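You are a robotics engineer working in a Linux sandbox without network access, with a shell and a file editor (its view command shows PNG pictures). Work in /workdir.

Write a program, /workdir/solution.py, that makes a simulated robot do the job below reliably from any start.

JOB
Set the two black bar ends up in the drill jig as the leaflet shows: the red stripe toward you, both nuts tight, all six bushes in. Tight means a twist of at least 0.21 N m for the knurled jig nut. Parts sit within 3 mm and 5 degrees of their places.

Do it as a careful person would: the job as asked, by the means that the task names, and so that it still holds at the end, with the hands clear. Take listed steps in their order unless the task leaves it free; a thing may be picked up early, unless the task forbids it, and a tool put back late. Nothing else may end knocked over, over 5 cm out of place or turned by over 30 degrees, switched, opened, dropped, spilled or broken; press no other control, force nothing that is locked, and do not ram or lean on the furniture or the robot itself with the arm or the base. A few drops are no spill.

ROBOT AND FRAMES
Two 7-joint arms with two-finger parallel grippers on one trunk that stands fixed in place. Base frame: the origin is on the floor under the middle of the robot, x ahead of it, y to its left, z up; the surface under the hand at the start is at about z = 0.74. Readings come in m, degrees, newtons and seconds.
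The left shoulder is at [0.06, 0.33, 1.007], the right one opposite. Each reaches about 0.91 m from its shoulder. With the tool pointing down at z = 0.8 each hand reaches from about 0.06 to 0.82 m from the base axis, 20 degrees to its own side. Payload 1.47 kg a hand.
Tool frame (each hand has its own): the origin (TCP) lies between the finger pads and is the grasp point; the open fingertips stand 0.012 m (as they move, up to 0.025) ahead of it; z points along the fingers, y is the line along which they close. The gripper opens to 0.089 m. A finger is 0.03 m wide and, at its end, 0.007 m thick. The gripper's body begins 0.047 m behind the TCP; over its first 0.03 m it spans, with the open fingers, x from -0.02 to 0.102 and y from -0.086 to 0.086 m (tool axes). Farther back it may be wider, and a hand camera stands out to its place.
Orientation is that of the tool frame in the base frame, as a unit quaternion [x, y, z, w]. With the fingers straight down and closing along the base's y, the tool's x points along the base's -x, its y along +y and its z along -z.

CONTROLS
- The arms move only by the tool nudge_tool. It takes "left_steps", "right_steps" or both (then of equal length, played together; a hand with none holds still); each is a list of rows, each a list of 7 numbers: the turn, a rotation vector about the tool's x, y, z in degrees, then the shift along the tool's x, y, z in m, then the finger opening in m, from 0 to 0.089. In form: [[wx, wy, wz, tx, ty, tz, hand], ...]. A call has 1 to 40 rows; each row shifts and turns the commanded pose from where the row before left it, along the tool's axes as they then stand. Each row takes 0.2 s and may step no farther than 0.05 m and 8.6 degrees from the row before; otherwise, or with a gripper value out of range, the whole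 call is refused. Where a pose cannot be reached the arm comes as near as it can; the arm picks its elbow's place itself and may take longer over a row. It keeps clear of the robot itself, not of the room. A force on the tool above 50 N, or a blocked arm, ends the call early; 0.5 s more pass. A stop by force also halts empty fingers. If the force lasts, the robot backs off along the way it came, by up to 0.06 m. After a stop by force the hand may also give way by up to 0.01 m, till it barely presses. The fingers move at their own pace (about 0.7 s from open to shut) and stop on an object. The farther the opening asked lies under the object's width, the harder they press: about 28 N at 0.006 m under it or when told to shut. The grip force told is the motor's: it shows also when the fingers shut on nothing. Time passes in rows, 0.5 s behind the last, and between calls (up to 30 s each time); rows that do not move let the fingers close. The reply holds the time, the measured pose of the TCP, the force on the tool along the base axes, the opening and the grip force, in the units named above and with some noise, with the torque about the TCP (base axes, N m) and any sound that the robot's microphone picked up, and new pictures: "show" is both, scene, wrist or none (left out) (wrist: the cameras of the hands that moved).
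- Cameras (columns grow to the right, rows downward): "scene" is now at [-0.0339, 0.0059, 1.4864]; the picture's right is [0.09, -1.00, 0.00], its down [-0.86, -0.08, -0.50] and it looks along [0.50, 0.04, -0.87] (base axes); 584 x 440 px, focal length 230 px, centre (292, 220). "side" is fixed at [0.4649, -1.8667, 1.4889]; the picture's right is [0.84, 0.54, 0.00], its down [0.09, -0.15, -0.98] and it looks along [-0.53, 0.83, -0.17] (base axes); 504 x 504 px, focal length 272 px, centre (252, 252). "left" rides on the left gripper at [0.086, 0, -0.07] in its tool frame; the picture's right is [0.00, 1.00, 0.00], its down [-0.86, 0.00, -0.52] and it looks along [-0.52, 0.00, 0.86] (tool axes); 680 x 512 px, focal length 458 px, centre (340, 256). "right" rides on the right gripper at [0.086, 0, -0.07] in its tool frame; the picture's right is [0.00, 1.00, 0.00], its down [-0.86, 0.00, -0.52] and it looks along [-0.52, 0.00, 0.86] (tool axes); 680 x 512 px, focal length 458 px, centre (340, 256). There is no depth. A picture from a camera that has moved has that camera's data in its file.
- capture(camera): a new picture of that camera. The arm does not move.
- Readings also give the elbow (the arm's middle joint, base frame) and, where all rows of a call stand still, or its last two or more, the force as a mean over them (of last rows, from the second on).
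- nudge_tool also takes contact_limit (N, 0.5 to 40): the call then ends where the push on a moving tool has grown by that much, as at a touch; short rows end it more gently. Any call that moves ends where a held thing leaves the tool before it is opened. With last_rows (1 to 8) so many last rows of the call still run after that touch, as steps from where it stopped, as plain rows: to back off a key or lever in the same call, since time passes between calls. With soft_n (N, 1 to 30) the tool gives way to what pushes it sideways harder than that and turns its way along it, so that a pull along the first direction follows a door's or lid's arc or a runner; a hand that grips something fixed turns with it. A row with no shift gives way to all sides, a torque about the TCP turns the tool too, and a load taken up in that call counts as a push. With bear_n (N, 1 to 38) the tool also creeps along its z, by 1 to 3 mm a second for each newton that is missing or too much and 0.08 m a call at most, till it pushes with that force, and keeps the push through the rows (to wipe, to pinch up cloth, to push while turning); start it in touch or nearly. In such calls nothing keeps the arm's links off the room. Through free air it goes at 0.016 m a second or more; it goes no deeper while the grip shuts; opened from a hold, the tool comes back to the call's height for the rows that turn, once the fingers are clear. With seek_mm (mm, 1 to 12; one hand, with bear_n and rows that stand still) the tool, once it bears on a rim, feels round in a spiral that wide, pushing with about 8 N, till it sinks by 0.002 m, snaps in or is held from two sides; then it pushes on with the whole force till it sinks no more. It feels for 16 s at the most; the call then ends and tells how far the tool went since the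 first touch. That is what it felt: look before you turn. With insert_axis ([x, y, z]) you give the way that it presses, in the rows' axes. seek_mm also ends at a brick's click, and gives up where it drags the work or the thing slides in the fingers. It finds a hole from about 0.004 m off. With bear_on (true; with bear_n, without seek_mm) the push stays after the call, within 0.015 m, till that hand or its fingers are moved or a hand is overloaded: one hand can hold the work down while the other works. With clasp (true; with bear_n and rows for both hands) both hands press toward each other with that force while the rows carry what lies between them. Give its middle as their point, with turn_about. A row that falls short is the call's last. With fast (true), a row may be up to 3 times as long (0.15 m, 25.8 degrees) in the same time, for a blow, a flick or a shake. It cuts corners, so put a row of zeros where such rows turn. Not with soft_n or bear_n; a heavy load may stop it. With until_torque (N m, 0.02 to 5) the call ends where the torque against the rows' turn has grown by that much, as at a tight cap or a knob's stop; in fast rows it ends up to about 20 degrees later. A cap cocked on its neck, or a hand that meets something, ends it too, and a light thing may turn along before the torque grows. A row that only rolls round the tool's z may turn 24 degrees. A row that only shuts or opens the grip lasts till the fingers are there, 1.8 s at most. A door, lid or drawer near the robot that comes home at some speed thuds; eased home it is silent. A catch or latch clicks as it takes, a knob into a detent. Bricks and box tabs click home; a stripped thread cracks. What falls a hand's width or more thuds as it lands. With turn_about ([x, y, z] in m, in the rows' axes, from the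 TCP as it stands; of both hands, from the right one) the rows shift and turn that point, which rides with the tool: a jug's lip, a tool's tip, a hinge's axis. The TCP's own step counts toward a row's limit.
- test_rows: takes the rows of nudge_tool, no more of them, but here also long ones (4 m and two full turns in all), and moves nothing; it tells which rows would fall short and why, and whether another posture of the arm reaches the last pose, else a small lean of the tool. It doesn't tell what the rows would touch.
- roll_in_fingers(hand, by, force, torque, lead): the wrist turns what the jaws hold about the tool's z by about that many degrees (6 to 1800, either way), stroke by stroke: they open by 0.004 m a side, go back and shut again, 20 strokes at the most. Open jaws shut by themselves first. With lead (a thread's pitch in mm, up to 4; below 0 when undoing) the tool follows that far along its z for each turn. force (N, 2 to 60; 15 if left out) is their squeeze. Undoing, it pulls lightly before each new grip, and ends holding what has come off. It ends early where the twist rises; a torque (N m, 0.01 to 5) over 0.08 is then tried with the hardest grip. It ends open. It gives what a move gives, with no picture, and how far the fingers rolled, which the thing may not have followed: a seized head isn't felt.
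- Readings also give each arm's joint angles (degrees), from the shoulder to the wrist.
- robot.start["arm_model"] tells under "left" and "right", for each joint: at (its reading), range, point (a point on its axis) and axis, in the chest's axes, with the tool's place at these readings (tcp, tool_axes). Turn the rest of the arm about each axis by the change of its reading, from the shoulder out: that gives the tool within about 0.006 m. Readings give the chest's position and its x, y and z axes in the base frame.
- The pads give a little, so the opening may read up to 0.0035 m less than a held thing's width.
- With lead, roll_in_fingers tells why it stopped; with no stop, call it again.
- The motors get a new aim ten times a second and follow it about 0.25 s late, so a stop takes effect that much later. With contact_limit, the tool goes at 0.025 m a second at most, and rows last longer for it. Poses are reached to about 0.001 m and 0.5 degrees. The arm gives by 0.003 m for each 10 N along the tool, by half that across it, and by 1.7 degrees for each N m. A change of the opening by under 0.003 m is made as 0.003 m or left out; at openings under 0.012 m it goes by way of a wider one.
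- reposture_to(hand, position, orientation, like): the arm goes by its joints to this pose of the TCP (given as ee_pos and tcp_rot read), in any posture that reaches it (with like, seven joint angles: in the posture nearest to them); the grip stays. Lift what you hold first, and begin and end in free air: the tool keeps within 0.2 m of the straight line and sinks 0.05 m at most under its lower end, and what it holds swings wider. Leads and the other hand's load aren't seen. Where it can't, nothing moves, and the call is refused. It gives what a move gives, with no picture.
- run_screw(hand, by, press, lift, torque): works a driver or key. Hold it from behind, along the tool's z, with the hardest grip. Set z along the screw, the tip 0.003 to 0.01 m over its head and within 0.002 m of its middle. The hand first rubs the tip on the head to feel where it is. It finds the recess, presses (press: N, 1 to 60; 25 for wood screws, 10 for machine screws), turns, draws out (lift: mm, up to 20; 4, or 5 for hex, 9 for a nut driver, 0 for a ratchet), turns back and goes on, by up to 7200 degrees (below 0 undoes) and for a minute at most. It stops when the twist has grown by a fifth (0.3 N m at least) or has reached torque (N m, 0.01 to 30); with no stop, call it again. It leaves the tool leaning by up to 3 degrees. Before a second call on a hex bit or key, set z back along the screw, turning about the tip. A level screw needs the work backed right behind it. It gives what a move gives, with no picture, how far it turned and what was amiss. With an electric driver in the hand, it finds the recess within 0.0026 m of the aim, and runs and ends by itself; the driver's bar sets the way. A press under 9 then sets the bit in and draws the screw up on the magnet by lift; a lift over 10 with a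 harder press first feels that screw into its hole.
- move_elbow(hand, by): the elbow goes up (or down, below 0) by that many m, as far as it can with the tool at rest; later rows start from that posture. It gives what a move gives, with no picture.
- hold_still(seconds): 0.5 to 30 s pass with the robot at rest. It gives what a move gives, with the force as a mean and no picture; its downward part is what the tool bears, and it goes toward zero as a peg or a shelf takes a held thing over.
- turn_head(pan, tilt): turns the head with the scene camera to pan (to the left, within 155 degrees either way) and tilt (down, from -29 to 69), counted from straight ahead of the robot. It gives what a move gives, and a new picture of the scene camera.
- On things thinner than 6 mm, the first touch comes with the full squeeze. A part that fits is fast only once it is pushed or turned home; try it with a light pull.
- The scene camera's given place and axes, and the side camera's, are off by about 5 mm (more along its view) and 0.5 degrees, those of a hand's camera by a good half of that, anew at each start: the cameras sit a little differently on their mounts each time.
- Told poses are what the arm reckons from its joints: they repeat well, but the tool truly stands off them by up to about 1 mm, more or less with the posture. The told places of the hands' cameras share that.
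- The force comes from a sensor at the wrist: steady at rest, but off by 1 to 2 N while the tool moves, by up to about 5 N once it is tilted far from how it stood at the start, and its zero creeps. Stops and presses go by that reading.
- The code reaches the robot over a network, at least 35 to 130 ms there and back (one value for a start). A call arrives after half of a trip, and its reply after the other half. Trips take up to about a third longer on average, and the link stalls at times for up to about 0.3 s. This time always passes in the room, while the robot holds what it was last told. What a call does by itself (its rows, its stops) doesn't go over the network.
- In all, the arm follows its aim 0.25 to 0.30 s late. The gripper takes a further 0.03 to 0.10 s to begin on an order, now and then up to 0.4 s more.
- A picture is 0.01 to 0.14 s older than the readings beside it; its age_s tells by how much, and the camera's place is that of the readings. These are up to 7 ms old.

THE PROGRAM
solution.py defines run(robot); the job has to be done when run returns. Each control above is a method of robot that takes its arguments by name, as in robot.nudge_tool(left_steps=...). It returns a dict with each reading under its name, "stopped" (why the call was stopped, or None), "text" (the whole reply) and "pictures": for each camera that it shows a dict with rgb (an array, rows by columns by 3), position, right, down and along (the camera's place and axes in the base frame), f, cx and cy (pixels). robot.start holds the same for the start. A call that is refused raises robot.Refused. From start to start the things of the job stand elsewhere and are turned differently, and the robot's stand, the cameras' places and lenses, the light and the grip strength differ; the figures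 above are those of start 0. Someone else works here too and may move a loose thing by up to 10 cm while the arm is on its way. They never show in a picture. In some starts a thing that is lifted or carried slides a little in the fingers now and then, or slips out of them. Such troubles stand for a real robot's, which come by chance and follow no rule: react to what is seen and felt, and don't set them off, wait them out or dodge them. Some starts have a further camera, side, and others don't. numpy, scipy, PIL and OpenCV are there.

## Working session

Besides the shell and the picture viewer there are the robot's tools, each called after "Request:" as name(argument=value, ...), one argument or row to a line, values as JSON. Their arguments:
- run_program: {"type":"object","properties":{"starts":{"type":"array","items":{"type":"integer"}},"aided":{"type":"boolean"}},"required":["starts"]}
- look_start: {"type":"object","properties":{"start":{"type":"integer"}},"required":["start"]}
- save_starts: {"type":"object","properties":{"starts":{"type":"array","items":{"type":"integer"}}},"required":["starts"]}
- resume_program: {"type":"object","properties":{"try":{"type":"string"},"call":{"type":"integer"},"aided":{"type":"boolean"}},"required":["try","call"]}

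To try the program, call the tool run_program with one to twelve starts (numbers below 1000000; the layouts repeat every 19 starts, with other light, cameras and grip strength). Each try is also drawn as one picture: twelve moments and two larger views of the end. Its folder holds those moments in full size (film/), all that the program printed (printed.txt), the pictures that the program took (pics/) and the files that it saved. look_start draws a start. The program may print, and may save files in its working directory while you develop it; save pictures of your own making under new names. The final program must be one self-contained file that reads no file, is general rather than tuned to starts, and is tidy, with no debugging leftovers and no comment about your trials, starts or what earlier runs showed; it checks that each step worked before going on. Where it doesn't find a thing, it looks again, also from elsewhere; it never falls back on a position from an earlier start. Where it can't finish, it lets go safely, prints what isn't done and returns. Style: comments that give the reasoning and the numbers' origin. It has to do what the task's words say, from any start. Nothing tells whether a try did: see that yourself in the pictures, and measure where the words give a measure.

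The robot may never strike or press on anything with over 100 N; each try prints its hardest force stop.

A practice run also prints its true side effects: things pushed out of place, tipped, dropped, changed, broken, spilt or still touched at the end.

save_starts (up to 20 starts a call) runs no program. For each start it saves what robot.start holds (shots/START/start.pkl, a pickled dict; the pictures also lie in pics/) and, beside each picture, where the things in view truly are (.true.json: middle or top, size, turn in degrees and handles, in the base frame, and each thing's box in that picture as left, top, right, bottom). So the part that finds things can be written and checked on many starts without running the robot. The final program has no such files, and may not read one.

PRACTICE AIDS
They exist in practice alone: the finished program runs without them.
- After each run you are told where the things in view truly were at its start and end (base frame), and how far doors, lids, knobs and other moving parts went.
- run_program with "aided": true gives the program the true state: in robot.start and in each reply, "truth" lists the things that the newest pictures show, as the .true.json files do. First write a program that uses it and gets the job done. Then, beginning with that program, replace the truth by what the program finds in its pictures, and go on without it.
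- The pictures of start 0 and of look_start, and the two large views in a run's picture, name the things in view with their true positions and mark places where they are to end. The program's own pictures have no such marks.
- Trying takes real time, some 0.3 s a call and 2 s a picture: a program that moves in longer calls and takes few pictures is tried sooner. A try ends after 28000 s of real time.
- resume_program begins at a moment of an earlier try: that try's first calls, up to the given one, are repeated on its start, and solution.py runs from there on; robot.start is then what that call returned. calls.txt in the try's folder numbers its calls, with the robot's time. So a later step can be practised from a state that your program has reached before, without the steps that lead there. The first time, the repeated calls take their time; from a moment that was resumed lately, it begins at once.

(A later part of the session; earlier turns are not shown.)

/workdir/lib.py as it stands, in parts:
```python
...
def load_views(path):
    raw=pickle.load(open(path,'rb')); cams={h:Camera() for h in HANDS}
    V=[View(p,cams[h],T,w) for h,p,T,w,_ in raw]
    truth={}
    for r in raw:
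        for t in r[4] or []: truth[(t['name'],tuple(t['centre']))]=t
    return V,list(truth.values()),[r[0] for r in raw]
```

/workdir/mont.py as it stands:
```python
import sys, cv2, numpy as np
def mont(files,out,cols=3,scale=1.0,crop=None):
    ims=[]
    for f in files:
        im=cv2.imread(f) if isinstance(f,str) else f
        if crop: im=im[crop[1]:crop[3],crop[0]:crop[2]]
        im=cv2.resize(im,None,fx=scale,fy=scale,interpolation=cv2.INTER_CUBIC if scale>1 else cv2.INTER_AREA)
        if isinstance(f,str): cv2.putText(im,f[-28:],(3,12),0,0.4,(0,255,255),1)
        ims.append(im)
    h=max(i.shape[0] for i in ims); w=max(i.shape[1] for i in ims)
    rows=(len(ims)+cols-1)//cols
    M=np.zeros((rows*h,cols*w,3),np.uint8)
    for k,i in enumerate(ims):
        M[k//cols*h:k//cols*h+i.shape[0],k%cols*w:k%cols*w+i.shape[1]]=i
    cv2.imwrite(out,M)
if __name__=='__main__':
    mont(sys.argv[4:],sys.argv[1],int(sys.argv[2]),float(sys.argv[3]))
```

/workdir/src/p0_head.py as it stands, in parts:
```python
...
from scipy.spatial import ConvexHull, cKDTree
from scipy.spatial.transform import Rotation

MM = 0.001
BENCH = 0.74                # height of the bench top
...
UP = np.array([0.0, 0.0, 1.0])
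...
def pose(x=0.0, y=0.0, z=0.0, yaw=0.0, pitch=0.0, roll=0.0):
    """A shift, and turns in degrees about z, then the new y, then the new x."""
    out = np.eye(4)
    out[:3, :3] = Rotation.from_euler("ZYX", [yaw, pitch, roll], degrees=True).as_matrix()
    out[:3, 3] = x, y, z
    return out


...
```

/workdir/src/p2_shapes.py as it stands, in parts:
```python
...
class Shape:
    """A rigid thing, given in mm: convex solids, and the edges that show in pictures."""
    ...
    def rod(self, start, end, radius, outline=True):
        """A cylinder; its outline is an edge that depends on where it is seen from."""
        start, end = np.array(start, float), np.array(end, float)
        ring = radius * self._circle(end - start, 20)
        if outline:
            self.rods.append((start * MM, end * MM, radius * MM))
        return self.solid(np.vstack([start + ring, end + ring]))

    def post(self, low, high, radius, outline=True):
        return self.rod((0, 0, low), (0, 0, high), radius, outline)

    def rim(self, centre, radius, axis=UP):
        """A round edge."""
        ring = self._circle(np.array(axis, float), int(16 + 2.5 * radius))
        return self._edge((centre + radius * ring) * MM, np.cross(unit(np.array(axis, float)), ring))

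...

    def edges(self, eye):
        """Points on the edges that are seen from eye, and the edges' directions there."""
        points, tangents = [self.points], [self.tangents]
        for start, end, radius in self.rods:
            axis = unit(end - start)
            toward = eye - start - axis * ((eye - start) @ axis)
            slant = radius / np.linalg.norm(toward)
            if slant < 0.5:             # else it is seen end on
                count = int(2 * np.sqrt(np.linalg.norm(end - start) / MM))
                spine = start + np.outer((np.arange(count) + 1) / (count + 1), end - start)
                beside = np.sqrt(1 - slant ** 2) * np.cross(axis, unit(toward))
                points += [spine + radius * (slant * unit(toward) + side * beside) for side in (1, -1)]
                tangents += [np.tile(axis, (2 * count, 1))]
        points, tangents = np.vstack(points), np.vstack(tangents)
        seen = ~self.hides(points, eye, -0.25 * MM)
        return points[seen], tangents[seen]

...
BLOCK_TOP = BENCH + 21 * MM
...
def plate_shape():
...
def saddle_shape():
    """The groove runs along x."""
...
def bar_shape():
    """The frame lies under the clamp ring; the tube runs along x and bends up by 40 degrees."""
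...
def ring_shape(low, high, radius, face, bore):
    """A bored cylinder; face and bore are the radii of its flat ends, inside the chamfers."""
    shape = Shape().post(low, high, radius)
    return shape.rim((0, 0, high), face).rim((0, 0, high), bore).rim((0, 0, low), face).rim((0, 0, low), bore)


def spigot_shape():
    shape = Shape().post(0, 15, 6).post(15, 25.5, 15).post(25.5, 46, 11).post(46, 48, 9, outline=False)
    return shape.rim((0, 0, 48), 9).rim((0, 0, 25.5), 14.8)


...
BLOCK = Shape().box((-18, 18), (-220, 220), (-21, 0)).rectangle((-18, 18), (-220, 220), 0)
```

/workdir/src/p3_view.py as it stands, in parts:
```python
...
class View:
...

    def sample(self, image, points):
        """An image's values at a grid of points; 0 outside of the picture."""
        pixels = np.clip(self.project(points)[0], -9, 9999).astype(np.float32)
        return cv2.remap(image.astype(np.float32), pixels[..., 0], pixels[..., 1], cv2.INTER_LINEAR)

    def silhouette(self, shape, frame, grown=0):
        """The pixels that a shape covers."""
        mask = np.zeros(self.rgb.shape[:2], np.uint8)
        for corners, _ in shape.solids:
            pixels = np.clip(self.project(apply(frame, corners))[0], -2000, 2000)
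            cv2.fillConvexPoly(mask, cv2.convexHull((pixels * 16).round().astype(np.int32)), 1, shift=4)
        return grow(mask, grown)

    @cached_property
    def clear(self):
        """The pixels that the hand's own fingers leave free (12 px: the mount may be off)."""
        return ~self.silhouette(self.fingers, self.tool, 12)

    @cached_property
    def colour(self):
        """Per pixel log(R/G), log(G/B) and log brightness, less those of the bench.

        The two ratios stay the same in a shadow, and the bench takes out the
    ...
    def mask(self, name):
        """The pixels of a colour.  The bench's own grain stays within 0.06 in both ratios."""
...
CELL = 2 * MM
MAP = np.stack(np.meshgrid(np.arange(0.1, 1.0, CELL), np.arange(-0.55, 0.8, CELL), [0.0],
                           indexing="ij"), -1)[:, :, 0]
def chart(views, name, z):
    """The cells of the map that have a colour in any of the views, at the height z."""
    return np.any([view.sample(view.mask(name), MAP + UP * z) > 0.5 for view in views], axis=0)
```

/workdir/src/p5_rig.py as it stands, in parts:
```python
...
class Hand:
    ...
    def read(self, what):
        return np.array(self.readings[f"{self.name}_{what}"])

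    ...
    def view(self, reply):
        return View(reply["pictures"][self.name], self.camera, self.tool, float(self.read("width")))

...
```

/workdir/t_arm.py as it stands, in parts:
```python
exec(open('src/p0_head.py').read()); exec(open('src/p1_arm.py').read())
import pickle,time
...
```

Request:
run_program(
  starts=[17,9,10,8,2,4,6,15,13,11],
  aided=true,
)

```text
start 17: the program ran to its end; ended at 58 s after 26 calls; force stops 0; side effects: none; picture: runs/007_start17/film.png
truly, at the start (base frame, m): jig bridge plate middle [0.364, 0.149, 0.746], turned -90.0 degrees; jig spigot middle [0.298, 0.231, 0.77], turned -92.0 degrees; jig saddle middle [0.387, 0.383, 0.754], turned -159.0 degrees; black bar end middle [0.561, 0.344, 0.763], turned -15.0 degrees; jig sleeve middle [0.364, -0.088, 0.757], turned 162.0 degrees; thick washer middle [0.3, 0.286, 0.772], turned -92.0 degrees; jig spigot middle [0.286, -0.069, 0.77], turned -92.0 degrees; jig saddle middle [0.534, -0.007, 0.754], turned -1.0 degrees; black bar end middle [0.485, -0.073, 0.763], turned -10.0 degrees; jig sleeve middle [0.516, 0.253, 0.757], turned 87.0 degrees; thick washer middle [0.284, -0.124, 0.772], turned -92.0 degrees; knurled jig nut middle [0.52, 0.472, 0.748], turned -25.0 degrees; knurled jig nut middle [0.63, 0.144, 0.748], turned 150.0 degrees; wooden spindle middle [0.39, -0.24, 0.776], turned -90.0 degrees; jig parts block middle [0.292, 0.081, 0.757], turned -92.0 degrees; stripped bar end middle [0.536, -0.234, 0.761], turned -180.0 degrees
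truly, at the end (base frame, m): jig bridge plate middle [0.364, 0.149, 0.746], turned -90.0 degrees; jig spigot middle [0.298, 0.231, 0.77], turned -92.0 degrees; jig saddle middle [0.387, 0.383, 0.754], turned -159.0 degrees; black bar end middle [0.561, 0.344, 0.763], turned -15.0 degrees; jig sleeve middle [0.364, -0.088, 0.757], turned 162.0 degrees; thick washer middle [0.3, 0.286, 0.772], turned -92.0 degrees; jig spigot middle [0.286, -0.069, 0.77], turned -92.0 degrees; jig saddle middle [0.534, -0.007, 0.754], turned -1.0 degrees; black bar end middle [0.485, -0.073, 0.763], turned -10.0 degrees; jig sleeve middle [0.516, 0.253, 0.757], turned 87.0 degrees; thick washer middle [0.284, -0.124, 0.772], turned -92.0 degrees; knurled jig nut middle [0.52, 0.472, 0.748], turned -25.0 degrees; knurled jig nut middle [0.63, 0.144, 0.748], turned 150.0 degrees; jig parts block middle [0.292, 0.081, 0.757], turned -92.0 degrees; jig leaflet middle [0.77, 0.212, 0.873], turned -89.0 degrees; stripped bar end middle [0.536, -0.234, 0.761], turned -180.0 degrees
wall 0.5560000000000009

start 9: the program ran to its end; ended at 57 s after 26 calls; force stops 0; side effects: none; picture: runs/007_start9/film.png
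truly, at the start (base frame, m): jig bridge plate middle [0.383, 0.096, 0.746], turned -94.0 degrees; jig saddle middle [0.519, 0.307, 0.754], turned -19.0 degrees; black bar end middle [0.371, 0.309, 0.763], turned -102.0 degrees; jig sleeve middle [0.54, -0.016, 0.757], turned -177.0 degrees; jig spigot middle [0.303, -0.069, 0.77], turned -88.0 degrees; jig saddle middle [0.615, 0.104, 0.754], turned -30.0 degrees; black bar end middle [0.407, -0.107, 0.763], turned 123.0 degrees; jig sleeve middle [0.308, -0.198, 0.757], turned 151.0 degrees; thick washer middle [0.305, -0.124, 0.772], turned -88.0 degrees; knurled jig nut middle [0.502, 0.424, 0.748], turned 14.0 degrees; knurled jig nut middle [0.548, -0.074, 0.748], turned -92.0 degrees; wooden spindle middle [0.39, -0.24, 0.776], turned -90.0 degrees; jig parts block middle [0.297, 0.081, 0.757], turned -88.0 degrees; wooden spindle middle [0.39, -0.305, 0.776], turned -90.0 degrees; masking cap middle [0.315, -0.264, 0.748], turned -90.0 degrees; stripped bar end middle [0.536, -0.234, 0.761], turned -180.0 degrees
truly, at the end (base frame, m): jig bridge plate middle [0.383, 0.096, 0.746], turned -94.0 degrees; jig saddle middle [0.519, 0.307, 0.754], turned -19.0 degrees; black bar end middle [0.371, 0.309, 0.763], turned -102.0 degrees; jig sleeve middle [0.54, -0.016, 0.757], turned -177.0 degrees; jig spigot middle [0.303, -0.069, 0.77], turned -88.0 degrees; jig saddle middle [0.615, 0.104, 0.754], turned -30.0 degrees; black bar end middle [0.407, -0.107, 0.763], turned 123.0 degrees; jig sleeve middle [0.308, -0.198, 0.757], turned 151.0 degrees; knurled jig nut middle [0.548, -0.074, 0.748], turned -92.0 degrees; jig parts block middle [0.297, 0.081, 0.757], turned -88.0 degrees; jig leaflet middle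 [0.783, 0.227, 0.873], turned -82.0 degrees; stripped bar end middle [0.536, -0.234, 0.761], turned -180.0 degrees; wooden spindle middle [0.39, -0.24, 0.776], turned -90.0 degrees; stripped bar end middle [0.536, -0.3, 0.761], turned -180.0 degrees
wall 0.5560000000000009

start 10: the program ran to its end; ended at 60 s after 26 calls; force stops 0; side effects: none; picture: runs/007_start10/film.png
truly, at the start (base frame, m): jig bridge plate middle [0.404, 0.43, 0.746], turned -98.0 degrees; jig spigot middle [0.343, 0.233, 0.77], turned -92.0 degrees; jig saddle middle [0.563, 0.296, 0.754], turned -119.0 degrees; black bar end middle [0.505, 0.43, 0.763], turned -73.0 degrees; jig sleeve middle [0.423, 0.255, 0.757], turned -44.0 degrees; thick washer middle [0.345, 0.288, 0.772], turned -92.0 degrees; large drill bush middle [0.339, 0.103, 0.762], turned -92.0 degrees; middle drill bush middle [0.341, 0.143, 0.762], turned -92.0 degrees; small drill bush middle [0.342, 0.183, 0.762], turned -92.0 degrees; jig saddle middle [0.538, -0.025, 0.754], turned 66.0 degrees; black bar end middle [0.525, -0.12, 0.763], turned -23.0 degrees; jig sleeve middle [0.394, 0.134, 0.757], turned -73.0 degrees; knurled jig nut middle [0.6, -0.017, 0.748], turned 147.0 degrees; knurled jig nut middle [0.622, 0.206, 0.748], turned -170.0 degrees; jig parts block middle [0.339, 0.083, 0.757], turned -92.0 degrees; wooden spindle middle [0.39, -0.24, 0.776], turned -90.0 degrees
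truly, at the end (base frame, m): jig bridge plate middle [0.404, 0.43, 0.746], turned -98.0 degrees; jig saddle middle [0.563, 0.296, 0.754], turned -119.0 degrees; black bar end middle [0.505, 0.43, 0.763], turned -73.0 degrees; jig sleeve middle [0.423, 0.255, 0.757], turned -44.0 degrees; large drill bush middle [0.339, 0.103, 0.762], turned -92.0 degrees; middle drill bush middle [0.341, 0.143, 0.762], turned -92.0 degrees; jig spigot middle [0.334, -0.067, 0.77], turned -92.0 degrees; jig saddle middle [0.538, -0.025, 0.754], turned 66.0 degrees; black bar end middle [0.525, -0.12, 0.763], turned -23.0 degrees; jig sleeve middle [0.394, 0.134, 0.757], turned -73.0 degrees; thick washer middle [0.332, -0.122, 0.772], turned -92.0 degrees; large drill bush middle [0.338, 0.063, 0.762], turned -92.0 degrees; middle drill bush middle [0.337, 0.023, 0.762], turned -92.0 degrees; small drill bush middle [0.335, -0.017, 0.762], turned -92.0 degrees; knurled jig nut middle [0.6, -0.017, 0.748], turned 147.0 degrees; knurled jig nut middle [0.622, 0.206, 0.748], turned -170.0 degrees
wall 0.5520000000000009

start 8: the program ran to its end; ended at 62 s after 26 calls; force stops 0; side effects: none; picture: runs/007_start8/film.png
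truly, at the start (base frame, m): jig bridge plate middle [0.43, 0.196, 0.746], turned -97.0 degrees; jig spigot middle [0.355, 0.292, 0.77], turned -91.0 degrees; jig saddle middle [0.461, 0.367, 0.754], turned -132.0 degrees; black bar end middle [0.508, 0.486, 0.763], turned -143.0 degrees; jig sleeve middle [0.549, 0.389, 0.757], turned -42.0 degrees; thick washer middle [0.356, 0.347, 0.772], turned -91.0 degrees; large drill bush middle [0.352, 0.162, 0.762], turned -91.0 degrees; middle drill bush middle [0.353, 0.202, 0.762], turned -91.0 degrees; small drill bush middle [0.354, 0.242, 0.762], turned -91.0 degrees; jig spigot middle [0.349, -0.008, 0.77], turned -91.0 degrees; jig saddle middle [0.655, 0.006, 0.754], turned -140.0 degrees; black bar end middle [0.54, -0.094, 0.763], turned -15.0 degrees; large drill bush middle [0.352, 0.122, 0.762], turned -91.0 degrees; knurled jig nut middle [0.572, 0.287, 0.748], turned 73.0 degrees; knurled jig nut middle [0.566, -0.018, 0.748], turned 79.0 degrees; wooden spindle middle [0.44, -0.19, 0.776], turned -90.0 degrees
truly, at the end (base frame, m): jig bridge plate middle [0.43, 0.196, 0.746], turned -97.0 degrees; jig saddle middle [0.461, 0.367, 0.754], turned -132.0 degrees; black bar end middle [0.508, 0.486, 0.763], turned -143.0 degrees; jig spigot middle [0.349, -0.008, 0.77], turned -91.0 degrees; jig saddle middle [0.655, 0.006, 0.754], turned -140.0 degrees; black bar end middle [0.54, -0.094, 0.763], turned -15.0 degrees; jig sleeve middle [0.415, -0.025, 0.757], turned -100.0 degrees; knurled jig nut middle [0.572, 0.287, 0.748], turned 73.0 degrees; knurled jig nut middle [0.566, -0.018, 0.748], turned 79.0 degrees; jig parts block middle [0.352, 0.142, 0.757], turned -91.0 degrees; jig leaflet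 middle [0.815, 0.202, 0.873], turned -86.0 degrees; wooden spindle middle [0.44, -0.19, 0.776], turned -90.0 degrees; stripped bar end middle [0.586, -0.184, 0.761], turned -180.0 degrees; masking cap middle [0.365, -0.214, 0.748], turned -90.0 degrees; wooden spindle middle [0.44, -0.255, 0.776], turned -90.0 degrees; stripped bar end middle [0.586, -0.25, 0.761], turned -180.0 degrees
wall 0.604000000000001

start 2: the program ran to its end; ended at 57 s after 26 calls; force stops 0; side effects: none; picture: runs/007_start2/film.png
truly, at the start (base frame, m): jig bridge plate middle [0.431, 0.17, 0.746], turned -103.0 degrees; jig spigot middle [0.337, 0.363, 0.77], turned -89.0 degrees; jig saddle middle [0.441, 0.343, 0.754], turned 170.0 degrees; black bar end middle [0.607, 0.403, 0.763], turned 65.0 degrees; jig sleeve middle [0.684, 0.138, 0.757], turned -60.0 degrees; thick washer middle [0.336, 0.418, 0.772], turned -89.0 degrees; large drill bush middle [0.338, 0.233, 0.762], turned -89.0 degrees; middle drill bush middle [0.338, 0.273, 0.762], turned -89.0 degrees; small drill bush middle [0.337, 0.313, 0.762], turned -89.0 degrees; jig spigot middle [0.34, 0.063, 0.77], turned -89.0 degrees; jig saddle middle [0.607, 0.012, 0.754], turned -18.0 degrees; black bar end middle [0.541, -0.068, 0.763], turned 0.0 degrees; jig sleeve middle [0.382, -0.085, 0.757], turned -49.0 degrees; thick washer middle [0.34, 0.008, 0.772], turned -89.0 degrees; large drill bush middle [0.339, 0.193, 0.762], turned -89.0 degrees; middle drill bush middle [0.339, 0.153, 0.762], turned -89.0 degrees
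truly, at the end (base frame, m): jig bridge plate middle [0.431, 0.17, 0.746], turned -103.0 degrees; jig spigot middle [0.337, 0.363, 0.77], turned -89.0 degrees; jig saddle middle [0.441, 0.343, 0.754], turned 170.0 degrees; black bar end middle [0.607, 0.403, 0.763], turned 65.0 degrees; jig sleeve middle [0.684, 0.138, 0.757], turned -60.0 degrees; thick washer middle [0.336, 0.418, 0.772], turned -89.0 degrees; large drill bush middle [0.338, 0.233, 0.762], turned -89.0 degrees; jig spigot middle [0.34, 0.063, 0.77], turned -89.0 degrees; jig saddle middle [0.607, 0.012, 0.754], turned -18.0 degrees; black bar end middle [0.541, -0.068, 0.763], turned 0.0 degrees; jig sleeve middle [0.382, -0.085, 0.757], turned -49.0 degrees; thick washer middle [0.34, 0.008, 0.772], turned -89.0 degrees; large drill bush middle [0.339, 0.193, 0.762], turned -89.0 degrees; knurled jig nut middle [0.415, 0.413, 0.748], turned 170.0 degrees; knurled jig nut middle [0.442, 0.027, 0.748], turned -51.0 degrees; jig parts block middle [0.338, 0.213, 0.757], turned -89.0 degrees
wall 0.600000000000001

start 4: the program ran to its end; ended at 59 s after 26 calls; force stops 0; side effects: none; picture: runs/007_start4/film.png
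truly, at the start (base frame, m): jig bridge plate middle [0.341, 0.104, 0.746], turned -94.0 degrees; jig saddle middle [0.572, 0.175, 0.754], turned 58.0 degrees; black bar end middle [0.515, 0.37, 0.763], turned 13.0 degrees; jig sleeve middle [0.568, 0.12, 0.757], turned 14.0 degrees; jig spigot middle [0.266, -0.072, 0.77], turned -90.0 degrees; jig saddle middle [0.567, 0.008, 0.754], turned -103.0 degrees; black bar end middle [0.402, -0.106, 0.763], turned -167.0 degrees; jig sleeve middle [0.445, -0.036, 0.757], turned 135.0 degrees; knurled jig nut middle [0.396, 0.415, 0.748], turned 85.0 degrees; stripped bar end middle [0.486, -0.234, 0.761], turned -180.0 degrees; wooden spindle middle [0.34, -0.24, 0.776], turned -90.0 degrees; stripped bar end middle [0.486, -0.3, 0.761], turned -180.0 degrees; jig leaflet middle [0.738, 0.048, 0.873], turned -97.0 degrees; wooden spindle middle [0.34, -0.305, 0.776], turned -90.0 degrees; jig parts block middle [0.265, 0.078, 0.757], turned -90.0 degrees; masking cap middle [0.265, -0.264, 0.748], turned -90.0 degrees
truly, at the end (base frame, m): jig bridge plate middle [0.341, 0.104, 0.746], turned -94.0 degrees; jig saddle middle [0.572, 0.175, 0.754], turned 58.0 degrees; black bar end middle [0.515, 0.37, 0.763], turned 13.0 degrees; jig sleeve middle [0.568, 0.12, 0.757], turned 14.0 degrees; jig spigot middle [0.266, -0.072, 0.77], turned -90.0 degrees; jig saddle middle [0.567, 0.008, 0.754], turned -103.0 degrees; black bar end middle [0.402, -0.106, 0.763], turned -167.0 degrees; jig sleeve middle [0.445, -0.036, 0.757], turned 135.0 degrees; thick washer middle [0.266, -0.127, 0.772], turned -90.0 degrees; jig parts block middle [0.265, 0.078, 0.757], turned -90.0 degrees; jig leaflet middle [0.738, 0.048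, 0.873], turned -97.0 degrees; stripped bar end middle [0.486, -0.234, 0.761], turned -180.0 degrees; wooden spindle middle [0.34, -0.24, 0.776], turned -90.0 degrees; stripped bar end middle [0.486, -0.3, 0.761], turned -180.0 degrees
wall 0.5520000000000009

start 6: the program ran to its end; ended at 57 s after 26 calls; force stops 0; side effects: none; picture: runs/007_start6/film.png
truly, at the start (base frame, m): jig bridge plate middle [0.445, 0.037, 0.746], turned -85.0 degrees; jig spigot middle [0.358, 0.181, 0.77], turned -91.0 degrees; jig saddle middle [0.473, 0.23, 0.754], turned 98.0 degrees; black bar end middle [0.498, 0.323, 0.763], turned -180.0 degrees; jig sleeve middle [0.521, 0.231, 0.757], turned 74.0 degrees; thick washer middle [0.359, 0.236, 0.772], turned -91.0 degrees; large drill bush middle [0.357, 0.051, 0.762], turned -91.0 degrees; middle drill bush middle [0.357, 0.091, 0.762], turned -91.0 degrees; small drill bush middle [0.358, 0.131, 0.762], turned -91.0 degrees; jig spigot middle [0.355, -0.119, 0.77], turned -91.0 degrees; jig saddle middle [0.672, 0.005, 0.754], turned 128.0 degrees; black bar end middle [0.521, -0.18, 0.763], turned -154.0 degrees; jig sleeve middle [0.333, -0.256, 0.757], turned -31.0 degrees; thick washer middle [0.354, -0.174, 0.772], turned -91.0 degrees; large drill bush middle [0.356, 0.011, 0.762], turned -91.0 degrees; middle drill bush middle [0.356, -0.029, 0.762], turned -91.0 degrees
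truly, at the end (base frame, m): jig bridge plate middle [0.445, 0.037, 0.746], turned -85.0 degrees; jig saddle middle [0.473, 0.23, 0.754], turned 98.0 degrees; black bar end middle [0.498, 0.323, 0.763], turned -180.0 degrees; jig sleeve middle [0.521, 0.231, 0.757], turned 74.0 degrees; jig spigot middle [0.355, -0.119, 0.77], turned -91.0 degrees; jig saddle middle [0.672, 0.005, 0.754], turned 128.0 degrees; black bar end middle [0.521, -0.18, 0.763], turned -154.0 degrees; jig sleeve middle [0.333, -0.256, 0.757], turned -31.0 degrees; knurled jig nut middle [0.666, 0.068, 0.748], turned -168.0 degrees; knurled jig nut middle [0.652, -0.066, 0.748], turned -98.0 degrees; jig parts block middle [0.357, 0.031, 0.757], turned -91.0 degrees; jig leaflet middle [0.837, 0.069, 0.873], turned -83.0 degrees; stripped bar end middle [0.586, -0.284, 0.761], turned -180.0 degrees; wooden spindle middle [0.44, -0.29, 0.776], turned -90.0 degrees; stripped bar end middle [0.586, -0.35, 0.761], turned -180.0 degrees
wall 0.5000000000000009

start 15: the program ran to its end; ended at 56 s after 26 calls; force stops 0; side effects: none; picture: runs/007_start15/film.png
truly, at the start (base frame, m): jig bridge plate middle [0.447, 0.073, 0.746], turned -91.0 degrees; jig spigot middle [0.349, 0.244, 0.77], turned -92.0 degrees; jig saddle middle [0.53, 0.268, 0.754], turned 102.0 degrees; black bar end middle [0.552, 0.347, 0.763], turned -170.0 degrees; jig sleeve middle [0.687, 0.128, 0.757], turned -57.0 degrees; thick washer middle [0.351, 0.299, 0.772], turned -92.0 degrees; large drill bush middle [0.346, 0.114, 0.762], turned -92.0 degrees; middle drill bush middle [0.347, 0.154, 0.762], turned -92.0 degrees; small drill bush middle [0.348, 0.194, 0.762],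 turned -92.0 degrees; jig spigot middle [0.341, -0.056, 0.77], turned -92.0 degrees; jig saddle middle [0.379, -0.222, 0.754], turned -2.0 degrees; black bar end middle [0.476, -0.152, 0.763], turned 7.0 degrees; jig sleeve middle [0.443, -0.096, 0.757], turned 27.0 degrees; thick washer middle [0.339, -0.111, 0.772], turned -92.0 degrees; large drill bush middle [0.344, 0.074, 0.762], turned -92.0 degrees; middle drill bush middle [0.343, 0.034, 0.762], turned -92.0 degrees
truly, at the end (base frame, m): jig bridge plate middle [0.447, 0.073, 0.746], turned -91.0 degrees; jig saddle middle [0.53, 0.268, 0.754], turned 102.0 degrees; black bar end middle [0.552, 0.347, 0.763], turned -170.0 degrees; jig sleeve middle [0.687, 0.128, 0.757], turned -57.0 degrees; jig saddle middle [0.379, -0.222, 0.754], turned -2.0 degrees; black bar end middle [0.476, -0.152, 0.763], turned 7.0 degrees; jig sleeve middle [0.443, -0.096, 0.757], turned 27.0 degrees; knurled jig nut middle [0.67, 0.0, 0.748], turned 155.0 degrees; knurled jig nut middle [0.629, -0.202, 0.748], turned 80.0 degrees; jig parts block middle [0.345, 0.094, 0.757], turned -92.0 degrees; jig leaflet middle [0.837, 0.071, 0.873], turned -91.0 degrees; stripped bar end middle [0.586, -0.284, 0.761], turned -180.0 degrees; wooden spindle middle [0.44, -0.29, 0.776], turned -90.0 degrees; stripped bar end middle [0.586, -0.35, 0.761], turned -180.0 degrees
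wall 0.5040000000000009

start 13: the program ran to its end; ended at 55 s after 26 calls; force stops 0; side effects: none; picture: runs/007_start13/film.png
truly, at the start (base frame, m): jig bridge plate middle [0.396, -0.01, 0.746], turned -82.0 degrees; jig spigot middle [0.31, 0.219, 0.77], turned -95.0 degrees; jig saddle middle [0.454, 0.206, 0.754], turned 171.0 degrees; black bar end middle [0.465, 0.327, 0.763], turned -121.0 degrees; jig sleeve middle [0.552, 0.262, 0.757], turned -85.0 degrees; thick washer middle [0.315, 0.274, 0.772], turned -95.0 degrees; large drill bush middle [0.3, 0.09, 0.762], turned -95.0 degrees; middle drill bush middle [0.303, 0.129, 0.762], turned -95.0 degrees; small drill bush middle [0.306, 0.169, 0.762], turned -95.0 degrees; jig spigot middle [0.287, -0.08, 0.77], turned -95.0 degrees; jig saddle middle [0.613, -0.083, 0.754], turned 131.0 degrees; black bar end middle [0.459, -0.204, 0.763], turned 14.0 degrees; jig sleeve middle [0.628, -0.198, 0.757], turned 108.0 degrees; thick washer middle [0.282, -0.135, 0.772], turned -95.0 degrees; knurled jig nut middle [0.623, 0.074, 0.748], turned -29.0 degrees; knurled jig nut middle [0.503, -0.107, 0.748], turned 42.0 degrees
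truly, at the end (base frame, m): jig bridge plate middle [0.396, -0.01, 0.746], turned -82.0 degrees; jig spigot middle [0.31, 0.219, 0.77], turned -95.0 degrees; jig saddle middle [0.454, 0.206, 0.754], turned 171.0 degrees; black bar end middle [0.465, 0.327, 0.763], turned -121.0 degrees; jig sleeve middle [0.552, 0.262, 0.757], turned -85.0 degrees; thick washer middle [0.315, 0.274, 0.772], turned -95.0 degrees; jig spigot middle [0.287, -0.08, 0.77], turned -95.0 degrees; jig saddle middle [0.613, -0.083, 0.754], turned 131.0 degrees; black bar end middle [0.459, -0.204, 0.763], turned 14.0 degrees; jig sleeve middle [0.628, -0.198, 0.757], turned 108.0 degrees; thick washer middle [0.282, -0.135, 0.772], turned -95.0 degrees; knurled jig nut middle [0.623, 0.074, 0.748], turned -29.0 degrees; knurled jig nut middle [0.503, -0.107, 0.748], turned 42.0 degrees; jig parts block middle [0.298, 0.07, 0.757], turned -95.0 degrees; jig leaflet middle [0.796, 0.037, 0.873], turned -99.0 degrees; stripped bar end middle [0.536, -0.284, 0.761], turned -180.0 degrees
wall 0.5080000000000009

start 11: the program ran to its end; ended at 56 s after 26 calls; force stops 0; side effects: none; picture: runs/007_start11/film.png
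truly, at the start (base frame, m): jig bridge plate middle [0.421, 0.103, 0.746], turned -93.0 degrees; jig saddle middle [0.537, 0.213, 0.754], turned 46.0 degrees; black bar end middle [0.486, 0.318, 0.763], turned 164.0 degrees; jig sleeve middle [0.648, 0.199, 0.757], turned -133.0 degrees; large drill bush middle [0.337, 0.121, 0.762], turned -90.0 degrees; middle drill bush middle [0.337, 0.161, 0.762], turned -90.0 degrees; small drill bush middle [0.336, 0.201, 0.762], turned -90.0 degrees; jig spigot middle [0.338, -0.049, 0.77], turned -90.0 degrees; jig saddle middle [0.68, 0.089, 0.754], turned -119.0 degrees; black bar end middle [0.521, -0.222, 0.763], turned -177.0 degrees; jig sleeve middle [0.665, -0.018, 0.757], turned -149.0 degrees; thick washer middle [0.338, -0.104, 0.772], turned -90.0 degrees; large drill bush middle [0.337, 0.081, 0.762], turned -90.0 degrees; middle drill bush middle [0.337, 0.041, 0.762], turned -90.0 degrees; small drill bush middle [0.337, 0.001, 0.762], turned -90.0 degrees; knurled jig nut middle [0.526, -0.094, 0.748], turned 112.0 degrees
truly, at the end (base frame, m): jig bridge plate middle [0.421, 0.103, 0.746], turned -93.0 degrees; jig saddle middle [0.537, 0.213, 0.754], turned 46.0 degrees; black bar end middle [0.486, 0.318, 0.763], turned 164.0 degrees; jig sleeve middle [0.648, 0.199, 0.757], turned -133.0 degrees; jig saddle middle [0.68, 0.089, 0.754], turned -119.0 degrees; black bar end middle [0.521, -0.222, 0.763], turned -177.0 degrees; jig sleeve middle [0.665, -0.018, 0.757], turned -149.0 degrees; knurled jig nut middle [0.526, -0.094, 0.748], turned 112.0 degrees; knurled jig nut middle [0.409, -0.158, 0.748], turned -96.0 degrees; jig leaflet middle [0.829, 0.094, 0.873], turned -91.0 degrees;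 jig parts block middle [0.337, 0.101, 0.757], turned -90.0 degrees; stripped bar end middle [0.586, -0.284, 0.761], turned -180.0 degrees; wooden spindle middle [0.44, -0.29, 0.776], turned -90.0 degrees; stripped bar end middle [0.586, -0.35, 0.761], turned -180.0 degrees
wall 0.5020000000000009
```

```bash
cd /workdir && python3 -c "
from lib import *
d='runs/003_start0/'
def g(n,c=None):
    im=cv2.imread(d+n+'.png'); im=(255*(im/255)**.6).astype(np.uint8)
    return im if c is None else cv2.resize(im[c[1]:c[3],c[0]:c[2]],(680,512),interpolation=cv2.INTER_CUBIC)
mont([g('nut_low',(227,171,453,341)),g('blk_low0'),g('blk_end'),g('bar_side')],'v/a.png',2,.9)"
```

```text
(no output)
```

View /workdir/v/a.png

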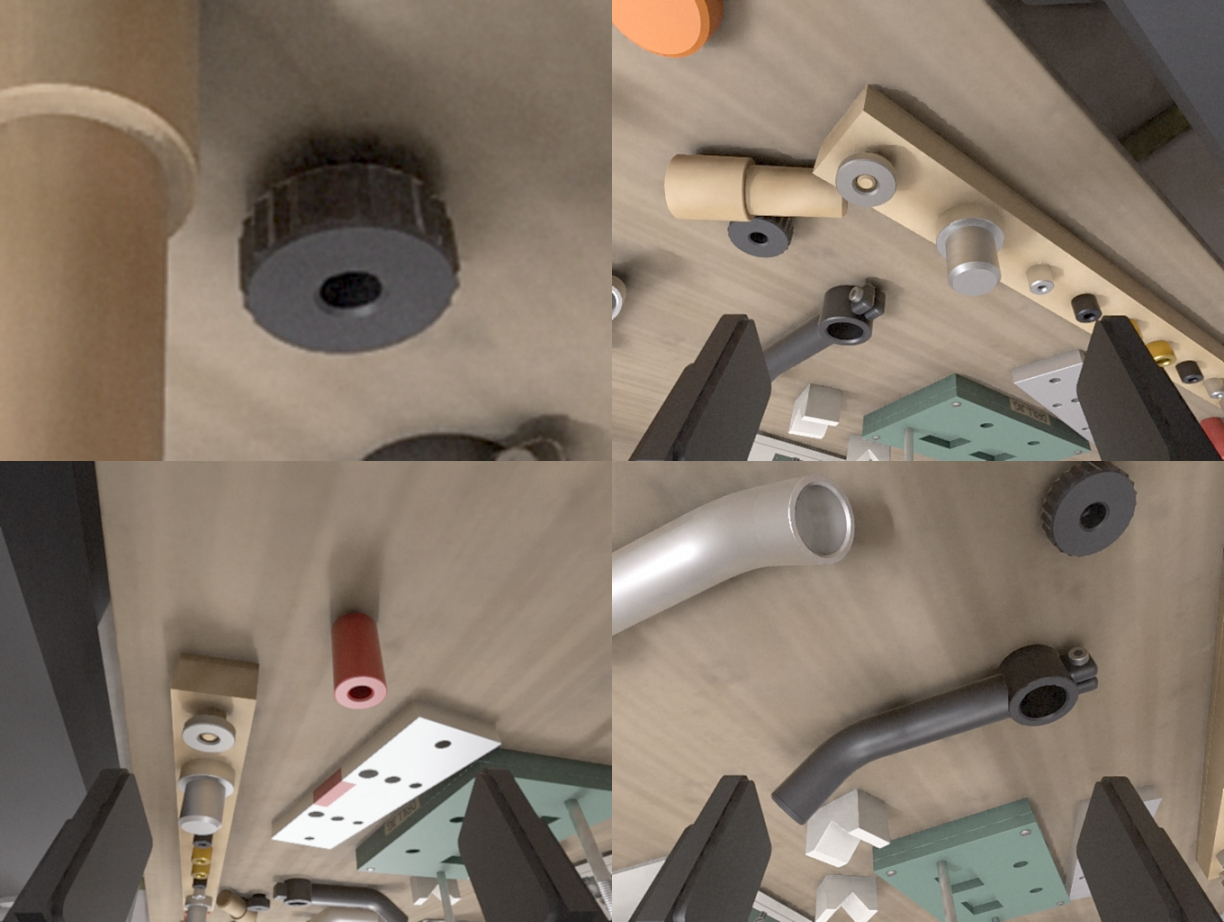

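```bash
cd /workdir && python3 - <<'EOF'
s=open('src/p2_shapes.py').read()
old=s[s.index("    @cached_property\n    def skin"):s.index("    def edges(self, eye)")]
new='''    def outside(self, points):
        """How far points lie outside of the solids (less than that off a corner; below 0 inside)."""
        return np.min([(points @ planes[:, :3].T + planes[:, 3]).max(-1) for _, planes in self.solids], axis=0)

    @cached_property
    def corners(self):
        return np.vstack([corners for corners, _ in self.solids])

    @cached_property
    def skin(self):
        """Points about 2.5 mm apart all over the solids, to keep the fingers clear of."""
        points = []
        for corners, _ in self.solids:
            for a, b, c in corners[ConvexHull(corners).simplices]:
                count = int(max(np.linalg.norm(v) for v in (b - a, c - a, c - b)) / (2.5 * MM)) + 2
                u, v = (grid.ravel() for grid in np.meshgrid(*[np.linspace(0, 1, count)] * 2))
                inside = u + v < 1.001
                points.append(a + np.outer(u[inside], b - a) + np.outer(v[inside], c - a))
        points = np.vstack(points)
        return points[np.unique((points / (2 * MM)).round(), axis=0, return_index=True)[1]]

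    @cached_property
    def probes(self):
        """Points spread inside of the solids, and points spread 4 to 9 mm round them."""
        low, high = self.corners.min(0) - 9 * MM, self.corners.max(0) + 9 * MM
        points = low + (high - low) * Halton(3, scramble=False).random(6000)
        outside = self.outside(points)
        return points[outside < -1.2 * MM][:90], points[(outside > 4 * MM) & (outside < 9 * MM)][:160]

'''
s=s.replace(old,new)
s=s.replace('''def spigot_shape():''','''def nut_shape():
    return ring_shape(5, 17, 14.7, 14, 5).post(0, 5, 10, outline=False)


def bush_shape(radius, bore):
    """A head 12 mm tall on a pin that is 2 mm less in radius."""
    return ring_shape(10, 22, radius, radius - 0.3, bore).post(0, 10, radius - 2).rim((0, 0, 0), radius - 2.3)


def spigot_shape():''')
open('src/p2_shapes.py','w').write(s)
s=open('src/p0_head.py').read()
s=s.replace("from scipy.spatial.transform import Rotation\n","from scipy.spatial.transform import Rotation\nfrom scipy.stats.qmc import Halton\n")
open('src/p0_head.py','w').write(s)
s=open('src/p3_view.py').read()
old=s[s.index("    def sample(self"):s.index("    def silhouette")]
new='''    def on_map(self, mask, z):
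        """For each cell of the map, at the height z, how far it lies in a mask (0 to 1)."""
        frame = self.frame
        lens = np.array([[self.focal, 0, self.centre[0]], [0, self.focal, self.centre[1]], [0, 0, 1]])
        plane = np.array([(0, CELL, 0), (CELL, 0, 0), MAP[0, 0] + UP * z - frame[:3, 3]]).T
        return cv2.warpPerspective(mask.astype(np.float32), lens @ frame[:3, :3].T @ plane, MAP.shape[1::-1],
                                   flags=cv2.INTER_LINEAR | cv2.WARP_INVERSE_MAP)

'''
s=s.replace(old,new)
s=s.replace("view.sample(view.mask(name), MAP + UP * z) > 0.5","view.on_map(view.mask(name), z) > 0.5")
open('src/p3_view.py','w').write(s)
EOF
cat > t_stats.py <<'EOF'
from lib import *
SH={'jig saddle':(saddle_shape(),0,90),'black bar end':(bar_shape(),-.056,0),'knurled jig nut':(nut_shape(),0,0),'jig sleeve':(ring_shape(0,34.5,10,9.8,4.3),0,0),'jig bridge plate':(plate_shape(),0,90),
 'jig spigot':(spigot_shape(),0,0),'thick washer':(ring_shape(0,5,11.5,11.3,5),0,0),'large drill bush':(bush_shape(8,4.2),0,0),'middle drill bush':(bush_shape(7,3.1),0,0),'small drill bush':(bush_shape(6,2.6),0,0)}
def true_frame(t):
    sh,dx,dyaw=SH[t['name']]
    z=t['foot_top_z'][0] if t['name']!='black bar end' else BENCH
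    return pose(t['centre'][0],t['centre'][1],z,t['yaw']+dyaw)@pose(dx)
RUNS=sorted(glob.glob('runs/00[67]_start*'))
if __name__=='__main__':
  S={}
  for d in RUNS:
    V,T,H=load_views(d+'/views.pkl')
    for t in T:
        if t['name']=='stripped bar end': sh=Shape().rod((0,0,12),(-50,0,12),9); F=pose(t['centre'][0]+.03,t['centre'][1],BENCH)
        elif t['name']=='jig parts block': sh=BLOCK; F=pose(t['centre'][0],t['centre'][1],BLOCK_TOP,t['yaw']+90)
        elif t['name'] in SH: sh=SH[t['name']][0]; F=true_frame(t)
        else: continue
        if 'bush' in t['name']: sh=Shape().post(11,22,5.5)
        for v in V[2:10]:
            m=v.silhouette(sh,F,-3)&v.clear
            if m.sum()>30: S.setdefault(t['name'],[]).append(np.percentile(v.colour[m],[15,50,85],axis=0))
  for k,s in S.items():
    s=np.array(s); print(k,len(s))
    for c,n in enumerate(['red','yel','bri']): print('   ',n,'median 2/50/98',np.percentile(s[:,1,c],[2,50,98]).round(2),' p15 low',np.percentile(s[:,0,c],5).round(2),' p85 high',np.percentile(s[:,2,c],95).round(2))
EOF
python3 t_stats.py
```

```text
jig bridge plate 83
    red median 2/50/98 [-0.18 -0.15 -0.13]  p15 low -0.19  p85 high -0.04
    yel median 2/50/98 [-0.26 -0.23 -0.22]  p15 low -0.26  p85 high -0.09
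    bri median 2/50/98 [0.27 0.6  1.06]  p15 low -0.23  p85 high 1.0
jig spigot 86
    red median 2/50/98 [-0.13 -0.08  0.03]  p15 low -0.14  p85 high 0.04
    yel median 2/50/98 [-0.2  -0.13  0.08]  p15 low -0.22  p85 high 0.11
    bri median 2/50/98 [-0.2   0.16  0.43]  p15 low -0.28  p85 high 0.61
jig saddle 126
    red median 2/50/98 [-0.15 -0.14 -0.06]  p15 low -0.18  p85 high -0.05
    yel median 2/50/98 [-0.19 -0.18 -0.09]  p15 low -0.22  p85 high -0.06
    bri median 2/50/98 [-0.22  0.62  0.89]  p15 low -0.4  p85 high 0.97
black bar end 101
    red median 2/50/98 [-0.13 -0.1  -0.03]  p15 low -0.16  p85 high 0.06
    yel median 2/50/98 [-0.23 -0.21 -0.07]  p15 low -0.25  p85 high 0.05
    bri median 2/50/98 [-1.36 -0.94 -0.57]  p15 low -1.81  p85 high 0.06
jig sleeve 111
    red median 2/50/98 [0.29 0.87 1.03]  p15 low 0.03  p85 high 1.12
    yel median 2/50/98 [-0.18  0.02  0.13]  p15 low -0.21  p85 high 0.19
    bri median 2/50/98 [-1.15 -0.73  0.03]  p15 low -1.45  p85 high 0.25
thick washer 74
    red median 2/50/98 [-0.11 -0.09  0.  ]  p15 low -0.13  p85 high 0.04
    yel median 2/50/98 [-0.18 -0.14  0.02]  p15 low -0.19  p85 high 0.1
    bri median 2/50/98 [-0.26  0.03  0.4 ]  p15 low -0.48  p85 high 0.41
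knurled jig nut 109
    red median 2/50/98 [-0.16 -0.14 -0.06]  p15 low -0.17  p85 high 0.02
    yel median 2/50/98 [-0.27 -0.24 -0.13]  p15 low -0.27  p85 high 0.01
    bri median 2/50/98 [-1.19 -0.44  0.17]  p15 low -1.66  p85 high 0.21
jig parts block 79
    red median 2/50/98 [0.   0.03 0.06]  p15 low -0.12  p85 high 0.09
    yel median 2/50/98 [0.06 0.09 0.14]  p15 low -0.18  p85 high 0.18
    bri median 2/50/98 [-0.27  0.16  0.39]  p15 low -0.53  p85 high 0.58
stripped bar end 35
    red median 2/50/98 [-0.19 -0.11 -0.  ]  p15 low -0.22  p85 high -0.0
    yel median 2/50/98 [-0.25 -0.18 -0.  ]  p15 low -0.29  p85 high -0.0
    bri median 2/50/98 [-0.23  0.4   0.91]  p15 low -0.38  p85 high 1.1
large drill bush 94
    red median 2/50/98 [0.13 0.21 0.29]  p15 low 0.05  p85 high 0.65
    yel median 2/50/98 [0.6  0.87 1.26]  p15 low 0.28  p85 high 1.49
    bri median 2/50/98 [-1.09 -0.46 -0.07]  p15 low -1.87  p85 high 0.27
middle drill bush 85
    red median 2/50/98 [-0.11 -0.03  0.08]  p15 low -0.15  p85 high 0.14
    yel median 2/50/98 [-0.25 -0.13  0.12]  p15 low -0.29  p85 high 0.26
    bri median 2/50/98 [-1.61 -1.3  -0.74]  p15 low -2.68  p85 high 0.03
small drill bush 78
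    red median 2/50/98 [-0.13 -0.07  0.03]  p15 low -0.14  p85 high 0.05
    yel median 2/50/98 [-0.2  -0.11  0.09]  p15 low -0.22  p85 high 0.12
    bri median 2/50/98 [-0.06  0.18  0.41]  p15 low -0.33  p85 high 0.58
```

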